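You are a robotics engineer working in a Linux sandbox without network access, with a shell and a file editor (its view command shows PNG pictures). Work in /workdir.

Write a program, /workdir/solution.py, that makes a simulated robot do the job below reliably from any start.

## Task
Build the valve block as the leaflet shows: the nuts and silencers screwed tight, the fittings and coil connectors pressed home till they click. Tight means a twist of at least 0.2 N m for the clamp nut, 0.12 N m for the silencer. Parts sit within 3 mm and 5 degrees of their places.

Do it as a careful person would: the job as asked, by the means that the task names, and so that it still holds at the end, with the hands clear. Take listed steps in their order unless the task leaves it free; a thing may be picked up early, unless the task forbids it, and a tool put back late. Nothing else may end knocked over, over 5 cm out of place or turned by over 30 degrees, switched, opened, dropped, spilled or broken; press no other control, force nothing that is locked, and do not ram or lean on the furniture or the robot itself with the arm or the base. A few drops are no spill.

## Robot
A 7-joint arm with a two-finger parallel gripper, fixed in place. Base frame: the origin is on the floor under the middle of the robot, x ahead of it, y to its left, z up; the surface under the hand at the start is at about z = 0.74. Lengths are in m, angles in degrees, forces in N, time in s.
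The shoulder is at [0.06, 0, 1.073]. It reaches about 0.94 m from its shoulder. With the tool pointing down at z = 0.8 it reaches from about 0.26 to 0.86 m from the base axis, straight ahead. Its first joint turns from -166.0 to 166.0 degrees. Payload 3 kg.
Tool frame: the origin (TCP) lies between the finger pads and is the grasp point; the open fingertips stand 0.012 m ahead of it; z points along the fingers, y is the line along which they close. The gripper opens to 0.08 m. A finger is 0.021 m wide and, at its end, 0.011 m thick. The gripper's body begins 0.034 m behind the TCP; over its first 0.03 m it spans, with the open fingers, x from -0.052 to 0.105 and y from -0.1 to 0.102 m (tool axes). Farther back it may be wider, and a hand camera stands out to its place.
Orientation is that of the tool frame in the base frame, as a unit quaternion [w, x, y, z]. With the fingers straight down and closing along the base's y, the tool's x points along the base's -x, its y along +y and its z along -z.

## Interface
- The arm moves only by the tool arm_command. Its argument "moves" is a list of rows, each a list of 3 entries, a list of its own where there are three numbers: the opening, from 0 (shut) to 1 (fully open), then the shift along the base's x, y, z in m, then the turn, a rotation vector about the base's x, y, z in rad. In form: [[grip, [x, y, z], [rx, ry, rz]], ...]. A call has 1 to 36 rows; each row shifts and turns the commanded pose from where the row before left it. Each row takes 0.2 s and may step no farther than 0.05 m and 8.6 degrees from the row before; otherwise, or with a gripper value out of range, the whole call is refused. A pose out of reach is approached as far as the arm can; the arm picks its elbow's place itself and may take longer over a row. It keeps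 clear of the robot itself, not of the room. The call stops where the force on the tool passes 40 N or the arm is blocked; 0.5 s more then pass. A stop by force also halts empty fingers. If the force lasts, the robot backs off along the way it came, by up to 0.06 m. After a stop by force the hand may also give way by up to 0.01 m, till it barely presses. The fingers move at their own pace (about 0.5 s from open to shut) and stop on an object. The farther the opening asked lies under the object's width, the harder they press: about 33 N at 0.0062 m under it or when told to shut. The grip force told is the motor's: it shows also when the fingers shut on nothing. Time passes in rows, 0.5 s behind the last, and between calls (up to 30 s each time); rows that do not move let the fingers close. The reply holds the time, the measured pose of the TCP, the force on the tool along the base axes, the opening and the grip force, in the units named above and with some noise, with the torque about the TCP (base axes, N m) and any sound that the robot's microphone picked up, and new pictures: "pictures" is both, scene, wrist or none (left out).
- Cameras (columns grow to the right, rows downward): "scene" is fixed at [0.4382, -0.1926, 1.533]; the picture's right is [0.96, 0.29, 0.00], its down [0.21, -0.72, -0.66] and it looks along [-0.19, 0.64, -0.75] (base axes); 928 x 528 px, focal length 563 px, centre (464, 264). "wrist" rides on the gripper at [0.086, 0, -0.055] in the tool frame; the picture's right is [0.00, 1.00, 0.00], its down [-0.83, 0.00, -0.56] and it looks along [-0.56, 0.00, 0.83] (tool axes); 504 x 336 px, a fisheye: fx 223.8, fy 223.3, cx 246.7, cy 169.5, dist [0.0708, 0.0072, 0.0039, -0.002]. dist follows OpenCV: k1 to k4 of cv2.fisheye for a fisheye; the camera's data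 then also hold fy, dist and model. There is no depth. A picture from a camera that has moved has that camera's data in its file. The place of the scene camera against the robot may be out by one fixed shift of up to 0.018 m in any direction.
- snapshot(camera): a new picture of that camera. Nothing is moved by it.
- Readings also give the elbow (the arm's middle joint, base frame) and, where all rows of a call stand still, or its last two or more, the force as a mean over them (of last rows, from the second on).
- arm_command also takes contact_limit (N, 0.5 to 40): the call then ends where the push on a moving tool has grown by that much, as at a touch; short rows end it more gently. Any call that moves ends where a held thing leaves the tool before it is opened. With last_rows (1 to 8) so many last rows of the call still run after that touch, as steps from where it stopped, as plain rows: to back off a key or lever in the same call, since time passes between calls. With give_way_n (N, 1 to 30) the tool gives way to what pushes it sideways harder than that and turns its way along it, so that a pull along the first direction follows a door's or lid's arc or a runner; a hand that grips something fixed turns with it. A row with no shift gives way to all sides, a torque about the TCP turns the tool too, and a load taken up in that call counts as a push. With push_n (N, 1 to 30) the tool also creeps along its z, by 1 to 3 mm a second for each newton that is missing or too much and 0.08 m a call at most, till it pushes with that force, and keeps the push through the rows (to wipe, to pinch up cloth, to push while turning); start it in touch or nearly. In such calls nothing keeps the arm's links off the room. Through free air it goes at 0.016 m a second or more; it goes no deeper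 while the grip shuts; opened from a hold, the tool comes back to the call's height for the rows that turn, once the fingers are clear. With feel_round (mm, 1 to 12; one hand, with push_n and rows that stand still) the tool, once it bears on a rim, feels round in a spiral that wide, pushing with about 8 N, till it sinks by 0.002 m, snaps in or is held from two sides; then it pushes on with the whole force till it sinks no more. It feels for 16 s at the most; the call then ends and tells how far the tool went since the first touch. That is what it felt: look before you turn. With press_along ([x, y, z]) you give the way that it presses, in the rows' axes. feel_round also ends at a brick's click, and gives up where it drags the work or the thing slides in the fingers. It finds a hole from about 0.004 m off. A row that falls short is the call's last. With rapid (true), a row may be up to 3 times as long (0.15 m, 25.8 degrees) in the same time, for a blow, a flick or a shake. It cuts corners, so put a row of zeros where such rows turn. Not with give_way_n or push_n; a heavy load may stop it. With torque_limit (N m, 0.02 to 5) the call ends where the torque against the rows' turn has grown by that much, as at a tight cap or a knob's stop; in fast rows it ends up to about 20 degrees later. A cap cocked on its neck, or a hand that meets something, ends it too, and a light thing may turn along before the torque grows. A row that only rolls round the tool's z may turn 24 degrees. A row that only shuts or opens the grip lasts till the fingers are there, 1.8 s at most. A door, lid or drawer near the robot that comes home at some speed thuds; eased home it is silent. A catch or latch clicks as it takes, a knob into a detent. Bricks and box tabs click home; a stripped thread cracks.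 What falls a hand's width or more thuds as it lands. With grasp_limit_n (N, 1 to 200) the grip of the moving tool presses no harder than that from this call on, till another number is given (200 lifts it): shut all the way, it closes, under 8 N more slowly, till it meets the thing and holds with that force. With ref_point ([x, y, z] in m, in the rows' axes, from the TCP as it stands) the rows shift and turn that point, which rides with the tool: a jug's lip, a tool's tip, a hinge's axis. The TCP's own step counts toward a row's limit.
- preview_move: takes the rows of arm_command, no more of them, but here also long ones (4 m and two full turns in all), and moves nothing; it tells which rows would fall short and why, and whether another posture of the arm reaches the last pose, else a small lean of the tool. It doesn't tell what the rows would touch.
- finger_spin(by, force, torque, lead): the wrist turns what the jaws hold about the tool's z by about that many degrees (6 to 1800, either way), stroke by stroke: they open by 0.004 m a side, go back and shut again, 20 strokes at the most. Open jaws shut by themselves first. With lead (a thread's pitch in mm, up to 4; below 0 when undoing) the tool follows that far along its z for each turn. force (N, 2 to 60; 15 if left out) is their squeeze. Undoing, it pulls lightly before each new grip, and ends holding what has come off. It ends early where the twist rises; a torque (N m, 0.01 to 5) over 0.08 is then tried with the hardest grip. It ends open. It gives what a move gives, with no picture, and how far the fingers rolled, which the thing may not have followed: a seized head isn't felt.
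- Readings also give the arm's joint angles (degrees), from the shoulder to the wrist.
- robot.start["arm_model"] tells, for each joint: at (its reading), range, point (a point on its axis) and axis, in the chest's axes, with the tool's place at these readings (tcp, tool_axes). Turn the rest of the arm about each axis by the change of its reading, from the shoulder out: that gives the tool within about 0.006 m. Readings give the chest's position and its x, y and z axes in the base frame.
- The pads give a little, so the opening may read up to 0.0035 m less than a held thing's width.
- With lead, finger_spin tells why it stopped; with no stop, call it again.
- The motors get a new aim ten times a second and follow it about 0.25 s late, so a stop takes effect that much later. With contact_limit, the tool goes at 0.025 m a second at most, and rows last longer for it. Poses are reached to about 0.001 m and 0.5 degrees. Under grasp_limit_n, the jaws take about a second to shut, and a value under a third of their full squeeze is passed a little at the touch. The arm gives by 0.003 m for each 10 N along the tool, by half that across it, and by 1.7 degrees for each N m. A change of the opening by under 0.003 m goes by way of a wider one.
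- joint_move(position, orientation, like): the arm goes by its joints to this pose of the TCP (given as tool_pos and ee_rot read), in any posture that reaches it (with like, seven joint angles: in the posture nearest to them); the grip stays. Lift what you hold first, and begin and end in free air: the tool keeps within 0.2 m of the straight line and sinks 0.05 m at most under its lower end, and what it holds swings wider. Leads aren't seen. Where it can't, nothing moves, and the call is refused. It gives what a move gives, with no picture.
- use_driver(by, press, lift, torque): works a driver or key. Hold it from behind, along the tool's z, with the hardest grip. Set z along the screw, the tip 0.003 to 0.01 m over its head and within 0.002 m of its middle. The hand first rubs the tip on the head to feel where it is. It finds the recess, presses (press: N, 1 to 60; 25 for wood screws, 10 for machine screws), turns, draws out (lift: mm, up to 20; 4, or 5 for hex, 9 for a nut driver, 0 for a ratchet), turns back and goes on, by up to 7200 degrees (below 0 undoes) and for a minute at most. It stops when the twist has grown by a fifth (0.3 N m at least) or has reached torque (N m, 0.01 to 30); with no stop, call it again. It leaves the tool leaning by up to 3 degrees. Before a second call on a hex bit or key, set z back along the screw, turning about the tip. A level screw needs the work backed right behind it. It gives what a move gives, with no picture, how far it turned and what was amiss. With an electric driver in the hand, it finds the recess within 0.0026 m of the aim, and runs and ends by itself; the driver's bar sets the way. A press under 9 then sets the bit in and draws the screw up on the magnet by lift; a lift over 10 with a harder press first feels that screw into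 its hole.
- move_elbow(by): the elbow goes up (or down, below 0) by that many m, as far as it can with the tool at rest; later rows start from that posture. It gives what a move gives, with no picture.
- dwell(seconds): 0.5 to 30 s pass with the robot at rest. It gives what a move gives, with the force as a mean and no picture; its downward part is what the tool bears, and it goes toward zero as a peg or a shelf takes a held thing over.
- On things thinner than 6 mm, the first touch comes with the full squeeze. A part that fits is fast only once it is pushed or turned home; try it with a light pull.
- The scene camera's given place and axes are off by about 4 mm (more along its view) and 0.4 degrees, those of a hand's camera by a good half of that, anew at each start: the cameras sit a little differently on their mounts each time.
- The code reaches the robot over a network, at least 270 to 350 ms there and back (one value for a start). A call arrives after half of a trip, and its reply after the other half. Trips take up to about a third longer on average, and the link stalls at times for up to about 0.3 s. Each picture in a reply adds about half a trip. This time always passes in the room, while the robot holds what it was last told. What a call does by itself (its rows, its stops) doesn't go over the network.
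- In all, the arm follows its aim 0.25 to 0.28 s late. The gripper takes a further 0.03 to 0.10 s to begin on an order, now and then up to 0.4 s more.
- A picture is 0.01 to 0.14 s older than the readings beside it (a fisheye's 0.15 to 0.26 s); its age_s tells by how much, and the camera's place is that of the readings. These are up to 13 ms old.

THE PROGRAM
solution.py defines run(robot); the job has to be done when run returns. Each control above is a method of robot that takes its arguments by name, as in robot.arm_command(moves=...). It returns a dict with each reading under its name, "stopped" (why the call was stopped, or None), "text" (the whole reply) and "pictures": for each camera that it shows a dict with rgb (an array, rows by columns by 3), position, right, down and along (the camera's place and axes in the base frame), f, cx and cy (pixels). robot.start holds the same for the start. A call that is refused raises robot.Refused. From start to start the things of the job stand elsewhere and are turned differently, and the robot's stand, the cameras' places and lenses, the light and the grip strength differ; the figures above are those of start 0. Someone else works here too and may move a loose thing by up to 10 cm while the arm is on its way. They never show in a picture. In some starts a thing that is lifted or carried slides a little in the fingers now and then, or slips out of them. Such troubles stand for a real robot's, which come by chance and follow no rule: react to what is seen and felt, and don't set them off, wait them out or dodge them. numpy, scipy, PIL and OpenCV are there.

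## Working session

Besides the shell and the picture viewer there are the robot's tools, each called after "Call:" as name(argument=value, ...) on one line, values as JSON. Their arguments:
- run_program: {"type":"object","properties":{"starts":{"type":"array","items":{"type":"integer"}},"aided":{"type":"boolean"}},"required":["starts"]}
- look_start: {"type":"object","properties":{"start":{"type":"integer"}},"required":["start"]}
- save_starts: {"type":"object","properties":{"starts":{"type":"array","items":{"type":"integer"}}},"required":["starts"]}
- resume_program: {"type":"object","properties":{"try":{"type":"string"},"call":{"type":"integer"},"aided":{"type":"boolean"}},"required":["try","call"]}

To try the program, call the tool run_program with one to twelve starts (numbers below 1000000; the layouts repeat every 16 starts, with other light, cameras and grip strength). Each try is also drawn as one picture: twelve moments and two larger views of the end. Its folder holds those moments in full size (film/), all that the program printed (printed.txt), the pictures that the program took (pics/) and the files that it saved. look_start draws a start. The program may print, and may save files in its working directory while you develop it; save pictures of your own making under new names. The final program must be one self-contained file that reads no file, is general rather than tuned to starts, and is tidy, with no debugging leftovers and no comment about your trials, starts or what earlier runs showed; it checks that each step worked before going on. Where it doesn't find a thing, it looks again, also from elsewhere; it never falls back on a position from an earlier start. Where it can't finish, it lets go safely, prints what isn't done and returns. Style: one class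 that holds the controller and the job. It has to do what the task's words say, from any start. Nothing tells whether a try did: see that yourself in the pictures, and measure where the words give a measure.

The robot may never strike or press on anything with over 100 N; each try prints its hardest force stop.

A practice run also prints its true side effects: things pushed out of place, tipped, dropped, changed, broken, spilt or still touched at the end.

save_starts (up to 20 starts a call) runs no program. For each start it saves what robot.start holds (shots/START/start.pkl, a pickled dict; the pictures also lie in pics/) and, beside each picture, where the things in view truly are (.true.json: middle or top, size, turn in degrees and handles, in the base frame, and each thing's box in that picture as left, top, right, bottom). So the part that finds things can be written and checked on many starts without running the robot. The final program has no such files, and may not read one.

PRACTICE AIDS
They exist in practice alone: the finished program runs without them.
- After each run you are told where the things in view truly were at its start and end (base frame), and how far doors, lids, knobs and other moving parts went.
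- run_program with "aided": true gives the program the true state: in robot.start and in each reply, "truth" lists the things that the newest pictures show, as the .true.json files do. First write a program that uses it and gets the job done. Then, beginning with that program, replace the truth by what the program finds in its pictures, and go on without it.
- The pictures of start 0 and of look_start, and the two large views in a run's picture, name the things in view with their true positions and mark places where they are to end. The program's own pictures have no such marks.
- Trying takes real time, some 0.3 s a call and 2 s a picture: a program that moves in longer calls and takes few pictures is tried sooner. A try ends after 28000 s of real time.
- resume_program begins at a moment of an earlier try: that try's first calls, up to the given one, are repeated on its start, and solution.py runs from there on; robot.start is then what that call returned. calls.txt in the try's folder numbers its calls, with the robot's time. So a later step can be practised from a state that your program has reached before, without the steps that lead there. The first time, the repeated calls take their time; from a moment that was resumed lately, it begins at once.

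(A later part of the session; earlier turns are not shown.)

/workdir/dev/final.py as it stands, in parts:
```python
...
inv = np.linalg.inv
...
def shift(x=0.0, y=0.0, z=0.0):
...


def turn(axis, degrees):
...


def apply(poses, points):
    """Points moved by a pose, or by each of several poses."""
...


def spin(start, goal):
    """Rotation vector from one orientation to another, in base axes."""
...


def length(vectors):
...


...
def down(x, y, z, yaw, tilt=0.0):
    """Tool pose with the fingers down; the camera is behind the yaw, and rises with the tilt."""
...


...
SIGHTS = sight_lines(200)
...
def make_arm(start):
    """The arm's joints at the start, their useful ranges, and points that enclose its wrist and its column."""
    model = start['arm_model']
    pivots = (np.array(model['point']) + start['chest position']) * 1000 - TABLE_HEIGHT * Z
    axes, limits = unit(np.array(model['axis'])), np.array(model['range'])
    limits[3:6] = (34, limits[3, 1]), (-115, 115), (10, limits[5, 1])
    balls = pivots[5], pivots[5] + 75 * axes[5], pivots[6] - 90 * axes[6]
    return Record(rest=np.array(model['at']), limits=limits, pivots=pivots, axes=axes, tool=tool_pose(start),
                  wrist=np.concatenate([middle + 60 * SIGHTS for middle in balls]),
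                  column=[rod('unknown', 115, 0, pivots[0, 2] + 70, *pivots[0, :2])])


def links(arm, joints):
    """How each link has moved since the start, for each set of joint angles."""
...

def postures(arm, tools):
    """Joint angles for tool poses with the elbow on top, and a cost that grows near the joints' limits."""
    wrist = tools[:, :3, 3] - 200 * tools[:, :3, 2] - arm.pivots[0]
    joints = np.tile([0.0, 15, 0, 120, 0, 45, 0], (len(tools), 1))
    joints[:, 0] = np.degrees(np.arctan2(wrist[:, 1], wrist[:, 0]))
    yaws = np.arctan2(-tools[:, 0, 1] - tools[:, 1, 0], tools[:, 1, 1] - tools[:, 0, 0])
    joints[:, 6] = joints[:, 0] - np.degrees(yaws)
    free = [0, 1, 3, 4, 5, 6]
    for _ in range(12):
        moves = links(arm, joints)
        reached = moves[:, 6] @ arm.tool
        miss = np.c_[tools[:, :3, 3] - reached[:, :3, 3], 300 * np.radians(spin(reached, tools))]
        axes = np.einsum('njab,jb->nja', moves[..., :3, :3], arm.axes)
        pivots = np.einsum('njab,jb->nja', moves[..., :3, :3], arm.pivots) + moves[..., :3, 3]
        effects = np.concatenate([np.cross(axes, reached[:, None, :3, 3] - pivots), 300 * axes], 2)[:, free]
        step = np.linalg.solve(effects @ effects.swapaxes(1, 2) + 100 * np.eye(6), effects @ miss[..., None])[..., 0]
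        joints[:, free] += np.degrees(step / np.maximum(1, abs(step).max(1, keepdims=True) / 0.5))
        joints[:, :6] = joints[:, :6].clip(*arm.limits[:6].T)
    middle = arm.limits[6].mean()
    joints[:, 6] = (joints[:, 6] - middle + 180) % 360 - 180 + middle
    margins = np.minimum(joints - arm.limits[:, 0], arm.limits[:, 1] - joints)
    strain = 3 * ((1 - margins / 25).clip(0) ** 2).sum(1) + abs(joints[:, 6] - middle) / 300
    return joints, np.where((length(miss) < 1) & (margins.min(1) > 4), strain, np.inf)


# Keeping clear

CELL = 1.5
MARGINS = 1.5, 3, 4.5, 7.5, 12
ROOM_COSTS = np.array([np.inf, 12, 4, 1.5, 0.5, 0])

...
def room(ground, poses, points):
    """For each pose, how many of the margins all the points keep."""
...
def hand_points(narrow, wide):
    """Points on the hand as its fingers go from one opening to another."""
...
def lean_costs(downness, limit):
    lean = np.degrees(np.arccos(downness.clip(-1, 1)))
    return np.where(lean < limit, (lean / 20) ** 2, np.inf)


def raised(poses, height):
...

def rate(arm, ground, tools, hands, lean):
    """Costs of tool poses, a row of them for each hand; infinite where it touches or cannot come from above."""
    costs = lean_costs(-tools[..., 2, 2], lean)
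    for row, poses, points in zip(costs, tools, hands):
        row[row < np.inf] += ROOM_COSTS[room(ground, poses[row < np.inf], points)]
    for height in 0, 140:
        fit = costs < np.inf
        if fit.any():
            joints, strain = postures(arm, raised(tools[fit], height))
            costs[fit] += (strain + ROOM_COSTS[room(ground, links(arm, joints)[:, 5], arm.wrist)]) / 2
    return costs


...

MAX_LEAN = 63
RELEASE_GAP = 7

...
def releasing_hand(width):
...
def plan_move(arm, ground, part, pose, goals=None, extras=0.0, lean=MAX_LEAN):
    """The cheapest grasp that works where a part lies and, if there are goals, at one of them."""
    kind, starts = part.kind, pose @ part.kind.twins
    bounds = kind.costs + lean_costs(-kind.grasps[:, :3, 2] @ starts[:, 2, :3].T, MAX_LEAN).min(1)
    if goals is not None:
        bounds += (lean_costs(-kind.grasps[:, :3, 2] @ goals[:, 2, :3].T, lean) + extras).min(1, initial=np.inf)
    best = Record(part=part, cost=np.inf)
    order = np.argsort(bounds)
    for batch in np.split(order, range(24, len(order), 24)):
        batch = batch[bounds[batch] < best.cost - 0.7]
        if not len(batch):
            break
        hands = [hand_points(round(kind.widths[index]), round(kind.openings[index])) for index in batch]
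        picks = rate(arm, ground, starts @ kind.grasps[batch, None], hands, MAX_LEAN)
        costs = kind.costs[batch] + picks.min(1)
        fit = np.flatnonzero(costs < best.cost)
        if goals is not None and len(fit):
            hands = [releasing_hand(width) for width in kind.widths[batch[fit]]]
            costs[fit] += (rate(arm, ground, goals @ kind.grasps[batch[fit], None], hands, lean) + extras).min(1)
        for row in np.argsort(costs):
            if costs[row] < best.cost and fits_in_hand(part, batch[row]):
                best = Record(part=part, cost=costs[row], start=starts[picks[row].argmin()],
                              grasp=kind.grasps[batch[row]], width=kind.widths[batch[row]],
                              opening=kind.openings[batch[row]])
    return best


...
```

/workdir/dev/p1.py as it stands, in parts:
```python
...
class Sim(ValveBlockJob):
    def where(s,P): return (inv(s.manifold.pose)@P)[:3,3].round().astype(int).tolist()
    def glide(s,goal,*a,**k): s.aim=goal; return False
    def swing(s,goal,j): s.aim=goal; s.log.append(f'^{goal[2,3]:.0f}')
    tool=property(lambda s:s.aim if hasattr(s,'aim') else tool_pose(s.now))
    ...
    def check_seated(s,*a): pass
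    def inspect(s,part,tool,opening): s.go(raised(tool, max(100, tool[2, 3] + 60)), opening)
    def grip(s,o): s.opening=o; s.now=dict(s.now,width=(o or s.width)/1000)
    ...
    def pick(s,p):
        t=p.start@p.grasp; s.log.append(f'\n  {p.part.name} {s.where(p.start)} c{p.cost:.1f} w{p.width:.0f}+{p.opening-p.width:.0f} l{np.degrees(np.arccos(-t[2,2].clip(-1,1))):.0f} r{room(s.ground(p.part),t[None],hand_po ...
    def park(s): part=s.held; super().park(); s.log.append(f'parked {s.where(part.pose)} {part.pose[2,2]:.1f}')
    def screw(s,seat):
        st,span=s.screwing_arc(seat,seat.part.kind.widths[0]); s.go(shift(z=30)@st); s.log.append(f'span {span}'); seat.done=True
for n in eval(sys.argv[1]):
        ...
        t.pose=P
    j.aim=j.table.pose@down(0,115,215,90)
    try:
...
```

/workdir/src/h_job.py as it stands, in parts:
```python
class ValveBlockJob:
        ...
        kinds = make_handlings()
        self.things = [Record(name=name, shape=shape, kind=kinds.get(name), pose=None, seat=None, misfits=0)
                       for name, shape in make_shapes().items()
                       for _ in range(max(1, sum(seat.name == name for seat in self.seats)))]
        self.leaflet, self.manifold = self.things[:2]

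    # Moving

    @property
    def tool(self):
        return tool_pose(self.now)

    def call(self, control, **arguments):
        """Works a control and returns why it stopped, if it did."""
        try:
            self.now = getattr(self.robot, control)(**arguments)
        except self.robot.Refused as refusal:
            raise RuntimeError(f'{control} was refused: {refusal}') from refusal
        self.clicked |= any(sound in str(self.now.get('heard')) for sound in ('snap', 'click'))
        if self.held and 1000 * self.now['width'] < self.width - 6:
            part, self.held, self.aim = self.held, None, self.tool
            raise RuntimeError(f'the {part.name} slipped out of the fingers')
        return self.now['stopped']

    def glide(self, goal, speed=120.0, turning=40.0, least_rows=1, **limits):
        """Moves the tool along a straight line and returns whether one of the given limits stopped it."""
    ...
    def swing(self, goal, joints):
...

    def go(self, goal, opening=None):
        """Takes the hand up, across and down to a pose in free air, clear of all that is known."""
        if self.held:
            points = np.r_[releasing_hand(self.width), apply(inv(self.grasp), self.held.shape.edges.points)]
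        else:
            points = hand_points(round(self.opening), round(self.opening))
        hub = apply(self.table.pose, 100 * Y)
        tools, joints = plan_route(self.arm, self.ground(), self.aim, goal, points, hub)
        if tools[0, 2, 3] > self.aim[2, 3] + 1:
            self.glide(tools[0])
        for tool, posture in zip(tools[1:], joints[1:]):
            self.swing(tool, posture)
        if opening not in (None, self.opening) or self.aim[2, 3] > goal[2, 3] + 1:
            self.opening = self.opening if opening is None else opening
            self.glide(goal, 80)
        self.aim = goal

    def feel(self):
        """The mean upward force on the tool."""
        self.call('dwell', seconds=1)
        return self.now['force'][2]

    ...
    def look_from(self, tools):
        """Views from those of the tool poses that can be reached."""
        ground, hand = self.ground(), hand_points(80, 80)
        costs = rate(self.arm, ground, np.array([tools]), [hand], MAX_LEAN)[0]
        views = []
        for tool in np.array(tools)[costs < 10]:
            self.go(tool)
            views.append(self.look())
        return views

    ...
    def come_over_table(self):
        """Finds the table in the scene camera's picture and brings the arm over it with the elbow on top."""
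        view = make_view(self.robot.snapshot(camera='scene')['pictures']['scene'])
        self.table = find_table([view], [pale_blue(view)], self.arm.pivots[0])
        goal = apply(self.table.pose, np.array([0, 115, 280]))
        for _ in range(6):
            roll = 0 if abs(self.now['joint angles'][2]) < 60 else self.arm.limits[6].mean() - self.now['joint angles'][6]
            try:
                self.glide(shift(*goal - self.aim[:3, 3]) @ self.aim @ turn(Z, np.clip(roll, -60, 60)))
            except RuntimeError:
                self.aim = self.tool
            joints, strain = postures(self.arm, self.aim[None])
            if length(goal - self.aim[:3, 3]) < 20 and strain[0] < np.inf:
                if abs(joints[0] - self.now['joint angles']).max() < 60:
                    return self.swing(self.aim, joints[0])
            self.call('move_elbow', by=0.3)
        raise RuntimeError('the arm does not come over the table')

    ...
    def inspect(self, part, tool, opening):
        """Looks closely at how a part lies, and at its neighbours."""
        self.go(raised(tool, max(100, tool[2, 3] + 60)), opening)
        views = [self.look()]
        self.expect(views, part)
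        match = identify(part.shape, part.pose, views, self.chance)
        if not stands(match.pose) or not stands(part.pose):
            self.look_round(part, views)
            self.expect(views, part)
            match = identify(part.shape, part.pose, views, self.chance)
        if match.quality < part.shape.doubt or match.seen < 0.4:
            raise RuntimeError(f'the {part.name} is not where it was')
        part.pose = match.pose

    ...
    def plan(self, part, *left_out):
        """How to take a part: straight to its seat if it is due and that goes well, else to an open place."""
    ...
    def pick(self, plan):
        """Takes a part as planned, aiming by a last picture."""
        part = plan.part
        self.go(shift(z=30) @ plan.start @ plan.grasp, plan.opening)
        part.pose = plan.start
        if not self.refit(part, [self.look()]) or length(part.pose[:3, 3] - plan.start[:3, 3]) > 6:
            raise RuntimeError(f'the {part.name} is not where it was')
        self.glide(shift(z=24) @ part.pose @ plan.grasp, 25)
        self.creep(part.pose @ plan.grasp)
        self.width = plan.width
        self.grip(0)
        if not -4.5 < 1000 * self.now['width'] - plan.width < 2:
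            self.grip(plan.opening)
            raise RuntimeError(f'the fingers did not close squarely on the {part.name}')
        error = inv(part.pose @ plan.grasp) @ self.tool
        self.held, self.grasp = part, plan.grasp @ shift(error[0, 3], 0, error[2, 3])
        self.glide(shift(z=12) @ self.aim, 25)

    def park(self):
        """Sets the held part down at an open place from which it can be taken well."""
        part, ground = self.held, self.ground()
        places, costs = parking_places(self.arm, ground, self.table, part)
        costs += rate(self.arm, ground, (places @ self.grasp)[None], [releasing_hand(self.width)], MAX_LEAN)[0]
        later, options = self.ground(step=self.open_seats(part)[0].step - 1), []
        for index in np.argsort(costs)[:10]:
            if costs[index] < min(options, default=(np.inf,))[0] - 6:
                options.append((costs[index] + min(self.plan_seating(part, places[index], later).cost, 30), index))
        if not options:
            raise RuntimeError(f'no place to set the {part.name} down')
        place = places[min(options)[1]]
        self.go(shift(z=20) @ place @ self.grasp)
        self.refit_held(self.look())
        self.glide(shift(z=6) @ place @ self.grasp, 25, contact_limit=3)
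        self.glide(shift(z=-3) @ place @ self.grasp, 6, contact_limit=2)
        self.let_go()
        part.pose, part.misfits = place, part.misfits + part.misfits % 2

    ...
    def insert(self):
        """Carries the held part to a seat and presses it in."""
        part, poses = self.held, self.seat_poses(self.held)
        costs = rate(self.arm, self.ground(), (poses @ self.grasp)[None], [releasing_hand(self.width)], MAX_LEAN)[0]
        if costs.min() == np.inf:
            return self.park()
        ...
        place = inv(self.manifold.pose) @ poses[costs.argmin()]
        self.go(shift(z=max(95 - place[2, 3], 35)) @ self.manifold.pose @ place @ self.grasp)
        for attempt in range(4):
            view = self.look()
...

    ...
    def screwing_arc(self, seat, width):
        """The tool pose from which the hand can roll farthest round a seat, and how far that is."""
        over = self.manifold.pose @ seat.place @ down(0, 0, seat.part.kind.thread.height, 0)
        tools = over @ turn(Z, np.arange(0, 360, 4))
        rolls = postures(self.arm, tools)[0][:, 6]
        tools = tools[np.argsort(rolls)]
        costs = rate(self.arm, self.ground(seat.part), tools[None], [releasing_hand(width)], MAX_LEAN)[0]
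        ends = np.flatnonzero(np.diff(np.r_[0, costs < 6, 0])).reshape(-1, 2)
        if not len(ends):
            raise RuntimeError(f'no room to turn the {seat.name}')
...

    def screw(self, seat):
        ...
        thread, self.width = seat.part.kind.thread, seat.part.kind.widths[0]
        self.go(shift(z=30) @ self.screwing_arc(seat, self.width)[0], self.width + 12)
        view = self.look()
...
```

```bash
cd /workdir; python3 - <<'E'
p='src/f_arm.py'; s=open(p).read()
s=s.replace("    limits[3:6] = (34, limits[3, 1]), (-115, 115), (10, limits[5, 1])\n","    limits[3, 0] = 32  # the elbow is straight well before its limit\n")
s=s.replace("middle + 60 * SIGHTS for","middle + 58 * SIGHTS for")
a,b=s.index('def postures'),s.index('# Keeping clear')
s=s[:a]+'''def solve(arm, tools, joints):
    """Joint angles near the given ones that reach the tool poses, with the third joint kept as it is."""
    joints, free = joints + np.zeros((len(tools), 7)), [0, 1, 3, 4, 5, 6]
    for _ in range(12):
        moves = links(arm, joints)
        reached = moves[:, 6] @ arm.tool
        miss = np.c_[tools[:, :3, 3] - reached[:, :3, 3], 300 * np.radians(spin(reached, tools))]
        if abs(miss).max() < 0.3:
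            break
        axes = np.einsum('njab,jb->nja', moves[..., :3, :3], arm.axes)
        pivots = np.einsum('njab,jb->nja', moves[..., :3, :3], arm.pivots) + moves[..., :3, 3]
        effects = np.concatenate([np.cross(axes, reached[:, None, :3, 3] - pivots), 300 * axes], 2)[:, free]
        step = np.linalg.solve(effects @ effects.swapaxes(1, 2) + 100 * np.eye(6), effects @ miss[..., None])[..., 0]
        joints[:, free] += np.degrees(step / np.maximum(1, abs(step).max(1, keepdims=True) / 0.5))
        joints[:, :6] = joints[:, :6].clip(*arm.limits[:6].T)
    return joints, length(miss) < 1


def strain(arm, joints):
    """A cost that grows toward the joints' limits."""
    margins = np.minimum(joints - arm.limits[:, 0], arm.limits[:, 1] - joints)
    costs = 3 * ((1 - margins / 25).clip(0) ** 2).sum(1) + (joints[:, 4] / 70) ** 2
    return np.where(margins.min(1) > 5, costs + abs(joints[:, 6] - arm.limits[6].mean()) / 300, np.inf)


'''+s[b:]
s=s.replace("(lean / 20) ** 2, np.inf)","(lean / 20) ** 2 + 0.6 * (lean > 7), np.inf)")
a=s.index('def rate(')
s=s[:a]+'''def postures(arm, ground, tools):
    """The best joint angles for each tool pose, which is to be reached from above, and their costs."""
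    wrist = tools[:, :3, 3] - 200 * tools[:, :3, 2] - arm.pivots[0]
    bearing = np.degrees(np.arctan2(wrist[:, 1], wrist[:, 0]))
    yaw = np.degrees(np.arctan2(-tools[:, 0, 1] - tools[:, 1, 0], tools[:, 1, 1] - tools[:, 0, 0]))
    best, costs, middle = np.zeros((len(tools), 7)), np.full(len(tools), np.inf), arm.limits[6].mean()
    for swivel, bend, penalty in (0, 45, 0), (0, -15, 1), (30, 25, 2.5), (-30, 25, 2.5):
        rows = np.flatnonzero((costs > penalty + 1) & (length(wrist) < 810))
        if not len(rows):
            break
        guess = np.tile([-swivel, 25.0, swivel, 120, 0, bend, 0], (len(rows), 1))
        guess[:, [0, 6]] += np.c_[bearing, bearing - yaw][rows]
        low, reached = solve(arm, tools[rows], guess)
        low[:, 6] = (low[:, 6] - middle + 180) % 360 - 180 + middle
        high, also_reached = solve(arm, raised(tools[rows], 140), low)
        cost = penalty + sum(strain(arm, joints) + ROOM_COSTS[room(ground, links(arm, joints)[:, 5], arm.wrist)]
                             for joints in (low, high)) / 2
        better = reached & also_reached & (abs(high - low).max(1) < 35) & (cost < costs[rows])
        best[rows[better]], costs[rows[better]] = low[better], cost[better]
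    return best, costs


def rate(arm, ground, tools, hands, lean=MAX_LEAN):
    """Costs of tool poses, a row of them for each hand; infinite where it touches or is out of reach."""
    costs = lean_costs(-tools[..., 2, 2], lean)
    for row, poses, points in zip(costs, tools, hands):
        row[row < np.inf] += ROOM_COSTS[room(ground, poses[row < np.inf], points)]
    costs[costs < np.inf] += postures(arm, ground, tools[costs < np.inf])[1]
    return costs


def plan_route(arm, ground, ends, end_joints, lowest, points, hub):
    """Low tool poses and their joint angles, by which the arm can swing from above one end to above the other."""
    wanted = max(room(ground, raised(ends, 500), points).min(), 1)
    heights = [lowest] + [height for height in (60, 80, 100, 115, 130, 150, 180, 220, 280) if height > lowest]
    detours = (), ((0, 0.35),), ((1, 0.35),), ((0, 0.35), (1, 0.35)), ((0, 0.9), (1, 0.9))
    for height, detour in sorted(product(heights, detours), key=lambda way: way[0] + 45 * len(way[1])):
        stops = (0, 0), *detour, (1, 0)
        tools = raised(np.array([shift(*pull * (hub - ends[end, :3, 3])[:2]) @ ends[end] for end, pull in stops]), height)
        joints, reached = solve(arm, tools, end_joints[[end for end, _ in stops]])
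        if reached[1:].all() and strain(arm, joints[1:]).max() < np.inf:
            moves = links(arm, np.concatenate([np.linspace(one, other, 3 + int(abs(other - one).sum() / 2))
                                               for one, other in zip(joints, joints[1:])]))
            path = shift(z=-10) @ moves[:, 6] @ arm.tool
            if (path[:, 2, 3].min() > height - 50 and room(ground, moves[:, 5], arm.wrist).min() > 0
                    and room(ground, path, points).min() >= wanted):
                return tools, joints
    raise RuntimeError('no clear way for the hand')
'''
s=s.replace("CELL = 1.5\n","CELL = 1.5\nMAX_LEAN = 63\n")
open(p,'w').write(s)
p='src/g_plan.py'; s=open(p).read()
s=s.replace("MAX_LEAN = 63\n","").replace("hands, MAX_LEAN)","hands)")
open(p,'w').write(s)
p='src/h_job.py'; s=open(p).read()
s=s.replace("], MAX_LEAN)[0]","])[0]")
a,b=s.index('    def go(self'),s.index('    def feel(self')
s=s[:a]+'''    def go(self, goal, above=0.0, opening=None):
        """Takes the hand up, across and down to a height above a goal, clear of all that is known."""
        if self.held:
            points = np.r_[releasing_hand(self.width), apply(inv(self.grasp), self.held.shape.edges.points)]
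        else:
            points = hand_points(round(self.opening), round(self.opening))
        ground, stop = self.ground(), shift(z=above) @ goal
        joints, costs = postures(self.arm, ground, goal[None])
        if costs[0] == np.inf:
            raise RuntimeError('a goal is out of reach')
        tools, joints = plan_route(self.arm, ground, np.array([self.aim, goal]), np.r_[[self.joints], joints],
                                   max(self.aim[2, 3], stop[2, 3]), points, apply(self.table.pose, 100 * Y))
        if tools[0, 2, 3] > self.aim[2, 3] + 1:
            self.glide(tools[0])
        for tool, posture in zip(tools[1:], joints[1:]):
            self.swing(tool, posture)
        if opening not in (None, self.opening) or self.aim[2, 3] > stop[2, 3] + 1:
            self.opening = self.opening if opening is None else opening
            self.glide(stop, 80)

'''+s[b:]
s=s.replace('''    def call(self, control''','''    @property
    def joints(self):
        return np.array(self.now['joint angles'])

    def call(self, control''')
s=s.replace('''            roll = 0 if abs(self.now['joint angles'][2]) < 60 else self.arm.limits[6].mean() - self.now['joint angles'][6]
''','''            roll = 0 if abs(self.joints[2]) < 60 else self.arm.limits[6].mean() - self.joints[6]
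''')
s=s.replace('''            joints, strain = postures(self.arm, self.aim[None])
            if length(goal - self.aim[:3, 3]) < 20 and strain[0] < np.inf:
                if abs(joints[0] - self.now['joint angles']).max() < 60:
                    return self.swing(self.aim, joints[0])
''','''            if length(goal - self.aim[:3, 3]) < 20 and abs(self.joints[2]) < 60:
                return
''')
s=s.replace("self.go(raised(tool, max(100, tool[2, 3] + 60)), opening)","self.go(tool, max(100 - tool[2, 3], 60), opening)")
s=s.replace("self.go(shift(z=30) @ plan.start @ plan.grasp, plan.opening)","self.go(plan.start @ plan.grasp, 30, plan.opening)")
s=s.replace("self.go(shift(z=20) @ place @ self.grasp)","self.go(place @ self.grasp, 20)")
s=s.replace("self.go(shift(z=max(95 - place[2, 3], 35)) @ self.manifold.pose @ place @ self.grasp)","self.go(self.manifold.pose @ place @ self.grasp, max(95 - place[2, 3], 35))")
s=s.replace("self.go(shift(z=30) @ self.screwing_arc(seat, self.width)[0], self.width + 12)","self.go(self.screwing_arc(seat, self.width)[0], 30, self.width + 12)")
s=s.replace('''        tools = over @ turn(Z, np.arange(0, 360, 4))
        rolls = postures(self.arm, tools)[0][:, 6]
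        tools = tools[np.argsort(rolls)]
        costs = rate(self.arm, self.ground(seat.part), tools[None], [releasing_hand(width)])[0]
        ends = np.flatnonzero(np.diff(np.r_[0, costs < 6, 0])).reshape(-1, 2)
''','''        ground, tools = self.ground(seat.part), over @ turn(Z, [0, 120, 240])
        joints, costs = postures(self.arm, ground, tools)
        off_middle = joints[costs.argmin(), 6] - self.arm.limits[6].mean()
        tools = tools[costs.argmin()] @ turn(Z, np.arange(-140, 141, 4) - off_middle)
        ends = np.flatnonzero(np.diff(np.r_[0, room(ground, tools, releasing_hand(width)) > 1, 0])).reshape(-1, 2)
''')
open(p,'w').write(s)
p='dev/p1.py'; s=open(p).read()
s=s.replace("s.go(raised(tool, max(100, tool[2, 3] + 60)), opening)","s.go(tool, max(100 - tool[2, 3], 60), opening)").replace("s.go(shift(z=30)@st)","s.go(st,30); s.glide(st@turn(Z,span*0))")
s=s.replace("def glide(s,goal,*a,**k): s.aim=goal; return False","def glide(s,goal,*a,**k): s.aim=goal; s.now=dict(s.now,**{'joint angles':solve(s.arm,goal[None],s.joints)[0][0]}); return False")
s=s.replace("def swing(s,goal,j): s.aim=goal;","def swing(s,goal,j): s.aim=goal; s.now=dict(s.now,**{'joint angles':j});")
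s=s.replace("j.aim=j.table.pose@down(0,115,215,90)","g=j.table.pose@down(0,115,215,90); j.swing(g,postures(j.arm,j.ground(),g[None])[0][0])")
s=s.replace("""('' if p.seats else ' PARK'));""","""('' if p.seats else ' PARK')+f' q{postures(s.arm,s.ground(),t[None])[0][0][2:6].round()}');""")
open(p,'w').write(s)
E
cat src/[a-h]_*.py > dev/final.py; cd dev; export OMP_NUM_THREADS=1; (python3 p1.py "range(0,16,2)" > /tmp/A.txt 2>&1 & python3 p1.py "range(1,16,2)" > /tmp/B.txt 2>&1; wait); cat /tmp/A.txt /tmp/B.txt | sort -n
```

```text
0 37s [(17, 'blue valve', 'PARK'), (35, 'clamp bar', 'PARK'), (8, 'connector', '')] maxz 150
1 36s [(17, 'silencer', ''), (19, 'blue valve', 'PARK'), (26, 'clamp bar', 'PARK')] maxz 150
2 44s [(17, 'blanking block', 'PARK'), (37, 'clamp bar', 'PARK')] maxz 150
3 37s [(99, 'no way to take hold of the fitting')] maxz 130
4 37s [(18, 'blue valve', 'PARK'), (22, 'clamp bar', 'PARK')] maxz 150
5 45s [(45, 'silencer', 'PARK'), (19, 'silencer', ''), (20, 'clamp bar', 'PARK'), (22, 'green valve', 'PARK')] maxz 150
6 38s [(39, 'clamp bar', 'PARK'), (11, 'green valve', ''), (8, 'connector', '')] maxz 150
7 45s [(99, 'no way to take hold of the fitting')] maxz 122
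8 29s [(99, 'no way to take hold of the blanking block')] maxz 150
9 20s [(99, 'a goal is out of reach')] maxz 150
10 45s [(24, 'clamp bar', 'PARK'), (20, 'blue valve', 'PARK')] maxz 150
11 53s [(45, 'silencer', 'PARK'), (17, 'silencer', ''), (99, 'no way to take hold of the fitting')] maxz 150
12 36s [(34, 'clamp bar', 'PARK')] maxz 150
13 38s [(30, 'blue valve', 'PARK')] maxz 150
14 28s [(32, 'clamp bar', 'PARK')] maxz 150
15 43s [(29, 'green valve', 'PARK'), (30, 'clamp bar', 'PARK')] maxz 180
```

```bash
cd /workdir; ls; wc -l src/*; cat dev/build.sh; cat src/a_geometry.py src/b_models.py
```

```text
dev
m.py
pics
runs
shots
solution.py
src
start0
  145 src/a_geometry.py
  137 src/b_models.py
   40 src/c_vision0.py
   88 src/d_vision1.py
  196 src/e_vision2.py
  170 src/f_arm.py
  106 src/g_plan.py
  558 src/h_job.py
 1440 total
cd /workdir; cat src/[a-h]_*.py > dev/final.py
if [ "$1" = final ]; then cp dev/final.py solution.py; else cat dev/final.py dev/tail.py $1 > solution.py; fi
"""Builds the valve block: silencers, fittings, valves, clamp bar, nuts, coil connectors.

Lengths are in mm and angles in degrees. Poses are 4 x 4 matrices in the base frame, lowered
so that the table top is z = 0. Things are modelled as sets of convex solids; the same models
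serve to find them in the pictures and to keep the hand clear of them.
"""
from functools import lru_cache
from itertools import product
from types import SimpleNamespace as Record

import cv2
import numpy as np
from scipy.spatial import ConvexHull
from scipy.spatial.transform import Rotation

TABLE_HEIGHT = 740.0
OVERHANG = 27.0  # how far the arm may stand out over a table edge that has a wall behind it
X, Y, Z = np.eye(3)
inv = np.linalg.inv


# Poses

def motion(steps):
    """Poses from rows of a shift and a rotation vector."""
    steps = np.asarray(steps, float)
    poses = np.tile(np.eye(4), steps.shape[:-1] + (1, 1))
    turns = Rotation.from_rotvec(steps[..., 3:].reshape(-1, 3), degrees=True).as_matrix()
    poses[..., :3, :3] = turns.reshape(steps.shape[:-1] + (3, 3))
    poses[..., :3, 3] = steps[..., :3]
    return poses


def shift(x=0.0, y=0.0, z=0.0):
    return motion(np.stack(np.broadcast_arrays(x, y, z, 0, 0, 0), -1))


def turn(axis, degrees):
    return motion(np.multiply.outer(degrees, np.r_[0, 0, 0, axis]))


def apply(poses, points):
    """Points moved by a pose, or by each of several poses."""
    moved = points @ np.swapaxes(poses[..., :3, :3], -1, -2)
    return moved + (poses[..., None, :3, 3] if np.ndim(points) > 1 else poses[..., :3, 3])


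def spin(start, goal):
    """Rotation vector from one orientation to another, in base axes."""
    change = goal[..., :3, :3] @ np.swapaxes(start[..., :3, :3], -1, -2)
    return Rotation.from_matrix(change).as_rotvec(degrees=True)


def length(vectors):
    return np.linalg.norm(vectors, axis=-1)


def unit(vectors):
    return vectors / (length(vectors)[..., None] + 1e-9)


def down(x, y, z, yaw, tilt=0.0):
    """Tool pose with the fingers down; the camera is behind the yaw, and rises with the tilt."""
    return shift(x, y, z) @ turn(Z, yaw) @ turn(Y, 180 + np.asarray(tilt))


# Solids and shapes

def solid(colour, corners):
    """Convex solid with its bounding planes, triangles, and edges with the faces that meet there."""
    corners = np.array(corners, float)
    hull = ConvexHull(corners)
    face, side = np.nonzero(hull.neighbors > np.arange(len(hull.simplices))[:, None])
    meeting = hull.equations[np.c_[face, hull.neighbors[face, side]], :3]
    ends = corners[hull.simplices[face[:, None], (side[:, None] + [1, 2]) % 3]]
    bent = (meeting[:, 0] * meeting[:, 1]).sum(1) < 0.9999
    return Record(colour=colour, corners=corners, edges=ends[bent], meeting=meeting[bent],
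                  planes=np.unique(hull.equations.round(5), axis=0).astype(np.float32),
                  triangles=corners[hull.simplices], normals=hull.equations[:, :3])


def box(colour, width, depth, low, high, x=0.0, y=0.0):
    spans = (x - width / 2, x + width / 2), (y - depth / 2, y + depth / 2), (low, high)
    return solid(colour, list(product(*spans)))


def rod(colour, radius, low, high, x=0.0, y=0.0, sides=16, top=None):
    angles = np.arange(sides) * 2 * np.pi / sides
    ring = np.c_[np.cos(angles), np.sin(angles), np.zeros(sides)]
    return solid(colour, np.r_[ring * radius + [x, y, low], ring * (top or radius) + [x, y, high]])


def entry(body, eye, rays):
    """How far from the eye each ray enters a solid; infinite where it misses."""
    slope = np.tensordot(body.planes[:, :3], rays, (1, -1)) + np.float32(1e-12)
    eye = np.reshape(eye, (1,) * (rays.ndim - eye.ndim) + eye.shape)
    reach = -np.moveaxis(eye @ body.planes[:, :3].T + body.planes[:, 3], -1, 0) / slope
    near, far = (reach * (slope < 0)).max(0), (reach + np.float32(1e20) * (slope < 0)).min(0)
    return np.where((0 < near) & (near < far), near, np.inf)


def in_sight(solids, points, eye):
    """Which points no solid hides from the eye."""
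    rays = (points - eye).astype(np.float32)
    distance = length(rays)
    rays, eye = rays / distance[..., None], eye.astype(np.float32)
    return np.all([entry(body, eye, rays) > distance - 0.4 for body in solids], 0)


def edge_points(solids, step):
    """Points along the edges, with their directions, adjoining faces and shares of length."""
    edges = np.concatenate([body.edges for body in solids])
    ways = edges[:, 1] - edges[:, 0]
    counts = np.ceil(length(ways) / step).astype(int)
    index = np.repeat(np.arange(len(edges)), counts)
    along = np.concatenate([(np.arange(count) + 0.5) / count for count in counts])
    return Record(points=edges[index, 0] + along[:, None] * ways[index], ways=unit(ways)[index],
                  meeting=np.concatenate([body.meeting for body in solids])[index],
                  size=(length(ways) / counts)[index])


def edges_in_sight(solids, edges, eye):
    """Which edge points show: sharp edges in front, and the outline of round faces."""
    facing = ((eye - edges.points)[..., None, :] * edges.meeting).sum(-1) > 0
    smooth = (edges.meeting[:, 0] * edges.meeting[:, 1]).sum(1) > 0.8
    shown = np.where(smooth, facing[..., 0] != facing[..., 1], facing.any(-1))
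    return shown & in_sight(solids, edges.points, eye)


def face_points(solids, count):
    """Points strewn over the faces. Small solids tell the most, so they get more than their share."""
    chance = np.random.default_rng(0)
    areas = [length(np.cross(*(body.triangles[:, 1:] - body.triangles[:, :1]).swapaxes(0, 1))) / 2
             for body in solids]
    shares = np.array([area.sum() for area in areas])
    shares = shares * (shares.max() / shares).clip(max=8) ** 0.5
    columns = []
    for body, area, share in zip(solids, areas, shares):
        number = int(np.ceil(count * share / shares.sum()))
        picked = np.searchsorted(area.cumsum(), (np.arange(number) + 0.5) / number * area.sum())
        points = np.einsum('nk,nkd->nd', chance.dirichlet([1, 1, 1], number), body.triangles[picked])
        columns.append((points, body.normals[picked], np.full(number, share / number),
                        np.full(number, SHADE[body.colour])))
    points, normals, size, colour = map(np.concatenate, zip(*columns))
    return Record(points=points, normals=normals, size=size, colour=colour)


# Colours as seen against the table's: log red over green, log blue over green, log brightness.
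# Each is a list of clusters, given by their middle and their spread.
PALE_BLUE = (0.0, 0.01, 0.0), (0.024, 0.06, 0.5)
ALUMINIUM = (0.14, -0.08, 0.15), (0.05, 0.09, 0.45)
COLOURS = {
    'table': [PALE_BLUE],
    'wall': [((-0.6, 0.9, -0.9), (0.4, 0.3, 0.6))],
    'red': [((1.0, -0.08, -0.78), (0.28, 0.13, 0.4))],
    'green': [((-0.6, -0.44, -0.85), (0.2, 0.15, 0.4))],
    'blue': [((-0.37, 0.38, -0.76), (0.13, 0.11, 0.35))],
    'cyan': [((-0.4, 0.22, -0.1), (0.14, 0.07, 0.3))],
    'orange': [((0.55, -0.8, -0.3), (0.1, 0.26, 0.45))],
    'brass': [((0.31, -0.63, -0.4), (0.09, 0.22, 0.6))],
    'bronze': [((0.29, -0.28, -0.24), (0.06, 0.1, 0.4))],
    'wood': [((0.31, -0.37, -0.3), (0.06, 0.1, 0.55))],
    'black': [((0.07, -0.02, -1.1), (0.1, 0.09, 0.3))],
    'dark': [((0.11, -0.05, -0.7), (0.05, 0.07, 0.4))],
    'grey': [((0.11, -0.07, -0.2), (0.045, 0.06, 0.35))],
    'light': [ALUMINIUM],
    'mirror': [PALE_BLUE, ALUMINIUM, ((0.06, 0.25, -0.2), (0.06, 0.18, 0.35))],
    'unknown': [],
}
SHADE = {name: index for index, name in enumerate(COLOURS)}

BLOCK_TOP = 31.2
STATIONS = {'blue valve': -54, 'green valve': -18, 'blanking block': 18, 'red valve': 54}
SILENCER_PORTS = (-121.3, -29.4), (121.3, -29.4)
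FITTING_PORTS = (-54, -34), (-18, -34), (54, -34)
STUDS = (-96, 10), (96, 10)


def manifold_solids():
    top = BLOCK_TOP
    solids = [box('light', 276, 100, 7.3, top), box('dark', 296, 114, 0, 7.3),
              rod('brass', 6.1, top, top + 0.6, 18, -34, sides=6)]
    solids += [rod('grey', 5, top, top + 0.05, *port) for port in SILENCER_PORTS + FITTING_PORTS]
    for x in STATIONS.values():
        solids += [rod('black', 6.1, top, top + 0.05, x, 2), rod('brass', 4.6, top, top + 7.8, x, 2, top=2.8),
                   rod('black', 4.7, top, top + 0.05, x, 30), rod('brass', 3.2, top, top + 6.2, x, 30, top=2.5)]
    for stud in STUDS:
        solids += [rod('light', 6.4, top, 57.7, *stud, sides=6), rod('light', 2.9, 57.7, 80.2, *stud)]
    return solids


def block_solids(colour):
    return [box(colour, 22, 56, 0, 26.2), rod('black', 5, -0.1, 0, y=-14), rod('black', 3.6, -0.1, 0, y=14)]


def valve_solids(colour):
    return block_solids(colour) + [
        box('black', 20.8, 20.9, 26.2, 39.7, y=17.3), box('light', 10, 10, 39.7, 45.8, y=17.1),
        rod('brass', 2.6, 26.2, 26.3, y=-22, sides=12)]


@lru_cache
def hand_solids(opening):
    """The fingers, the gripper's body, its camera and the wrist, in the tool's frame."""
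    def taper(*levels):
        return solid('unknown', [(x * half, y, z) for half, inner, outer, z in levels
                                 for x in (-1, 1) for y in (inner, outer)])

    def level(side, half, inner, outer, z):
        return half, side * (opening / 2 + inner), side * (opening / 2 + outer), z

    fingers = [taper(*(level(side, *sizes) for sizes in levels)) for side in (-1, 1) for levels in (
        [(10.5, 0, 11, 12), (10.5, 0, 15.5, -7)],
        [(10.5, 5, 15.5, -7), (13, 12, 30, -24), (16, 8, 31, -34)])]
    return fingers + [taper((21, -102, 102, -34), (31, -104, 104, -60), (31, -104, 104, -108)),
                      box('unknown', 36, 30, -108, -53, x=90), box('unknown', 60, 30, -108, -75, x=50),
                      box('unknown', 24, 42, -108, -50, x=-41), rod('unknown', 48, -220, -108, sides=8)]


def sight_lines(count):
    """Directions spread evenly over a sphere."""
    height, angle = 1 - (2 * np.arange(count) + 1) / count, np.arange(count) * np.pi * (3 - 5 ** 0.5)
    return np.c_[np.sqrt(1 - height ** 2)[:, None] * np.c_[np.cos(angle), np.sin(angle)], height]


SIGHTS = sight_lines(200)


def probe(shape, eyes, count):
    """For each eye: points on the faces and edges that it sees, the faces' colours, and the worth of both."""
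    faces, edges, eyes = shape.faces, shape.edges, eyes[:, None]
    facing = (unit(eyes - faces.points) * faces.normals).sum(-1).clip(0)
    areas = facing * faces.size * in_sight(shape.solids, faces.points, eyes)
    lengths = edges_in_sight(shape.solids, edges, eyes) * edges.size * (3 + shape.radius / 20)
    lots = (np.arange(count) + 0.5) / count
    spots, lines = (np.array([np.searchsorted(row, lots * row[-1]) for row in weights.cumsum(1)])
                    for weights in (areas, lengths))
    points = np.concatenate([faces.points[spots], edges.points[lines], (edges.points + edges.ways)[lines]], 1)
    return np.float32(points.swapaxes(1, 2)), faces.colour[spots], np.c_[areas.sum(1), lengths.sum(1)]


def make_shape(solids, key, rests=(), step=2.0, doubt=0.42, is_round=False, slopes=False):
    """A thing's model: its key colour, the ways it can rest besides upright, and the rating that is too poor."""
    corners = np.concatenate([body.corners for body in solids])
    middle, half = (corners.min(0) + corners.max(0)) / 2, np.ptp(corners, axis=0) / 2
    rests = np.array([np.eye(4)] + [turn(*rest) for rest in rests]) @ shift(*-middle)
    rests[:, 2, 3] -= apply(rests, corners)[..., 2].min(1)
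    shape = Record(solids=solids, corners=corners, middle=middle, radius=length(half), rests=rests,
                   marks=middle + np.outer([1, -1], Z * length(half) if is_round else half),
                   faces=face_points(solids, 600), edges=edge_points(solids, step),
                   key=SHADE[key], doubt=doubt, is_round=is_round, slopes=slopes)
    eyes = np.split(middle + SIGHTS * (150 + shape.radius), 20)
    shape.probes = [np.concatenate(column) for column in zip(*(probe(shape, some, 40) for some in eyes))]
    return shape


def make_shapes():
    """All things on the table, in the order in which they are looked for."""
    block_rests = (Y, 90), (Y, -90), (X, 90), (X, -90)
    round_rests = (Y, 90), (Y, 180)
    sheet = solid('light', list(product((-210, 210), (-2, 2), (0, 328))) @ turn(X, 36)[:3, :3])
    bar = [box('dark', 215.7, 15.9, 0, 9.7)] + [rod('black', 3.5, -0.1, 9.8, x) for x, _ in STUDS]
    rest = [box('wood', 9.5, 44, 0, 12, -70), box('wood', 9.5, 44, 0, 12, 70), box('wood', 130, 11.5, 0, 4)]
    silencer = [rod('brass', 3.5, 0, 9), rod('black', 12.2, 9, 24.3), rod('bronze', 10.1, 24.3, 46.5, top=8.1)]
    nut = [rod('orange', 13.5, 0, 16, top=12.9), rod('brass', 5.2, 16, 16.1), rod('black', 3.3, -0.1, 16.2)]
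    connector = [box('grey', 21.5, 21.5, 0, 21.4), rod('orange', 5.7, 21.4, 26), box('black', 12, 12, -0.1, 0)]
    fitting = [rod('mirror', 3.6, 0, 10.5), rod('mirror', 6.8, 10.5, 26.5), rod('light', 6.8, 26.5, 29.3, top=5.5),
               rod('cyan', 7, 29.3, 31.9), rod('blue', 2.9, 31.9, 32)]
    return {
        'leaflet': make_shape([sheet], 'light', step=5),
        'manifold': make_shape(manifold_solids(), 'light', step=4, doubt=0.55),
        'holder': make_shape([box('dark', 92, 136, 0, 17)], 'dark', step=4, doubt=0.6),
        'clamp bar': make_shape(bar, 'dark', [(X, 90)], doubt=0.6, slopes=True),
        'rest': make_shape(rest, 'wood', doubt=0.35),
        **{f'{colour} valve': make_shape(valve_solids(colour), colour, [*block_rests, (X, 157)])
           for colour in ('red', 'green', 'blue')},
        'silencer': make_shape(silencer, 'bronze', [*round_rests, (Y, 100)], is_round=True),
        'nut': make_shape(nut, 'orange', round_rests, is_round=True),
        'connector': make_shape(connector, 'grey', round_rests),
        'fitting': make_shape(fitting, 'cyan', round_rests, doubt=0.24, is_round=True),
        'blanking block': make_shape(block_solids('mirror'), 'mirror', [*block_rests, (Y, 180)]),
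    }
```

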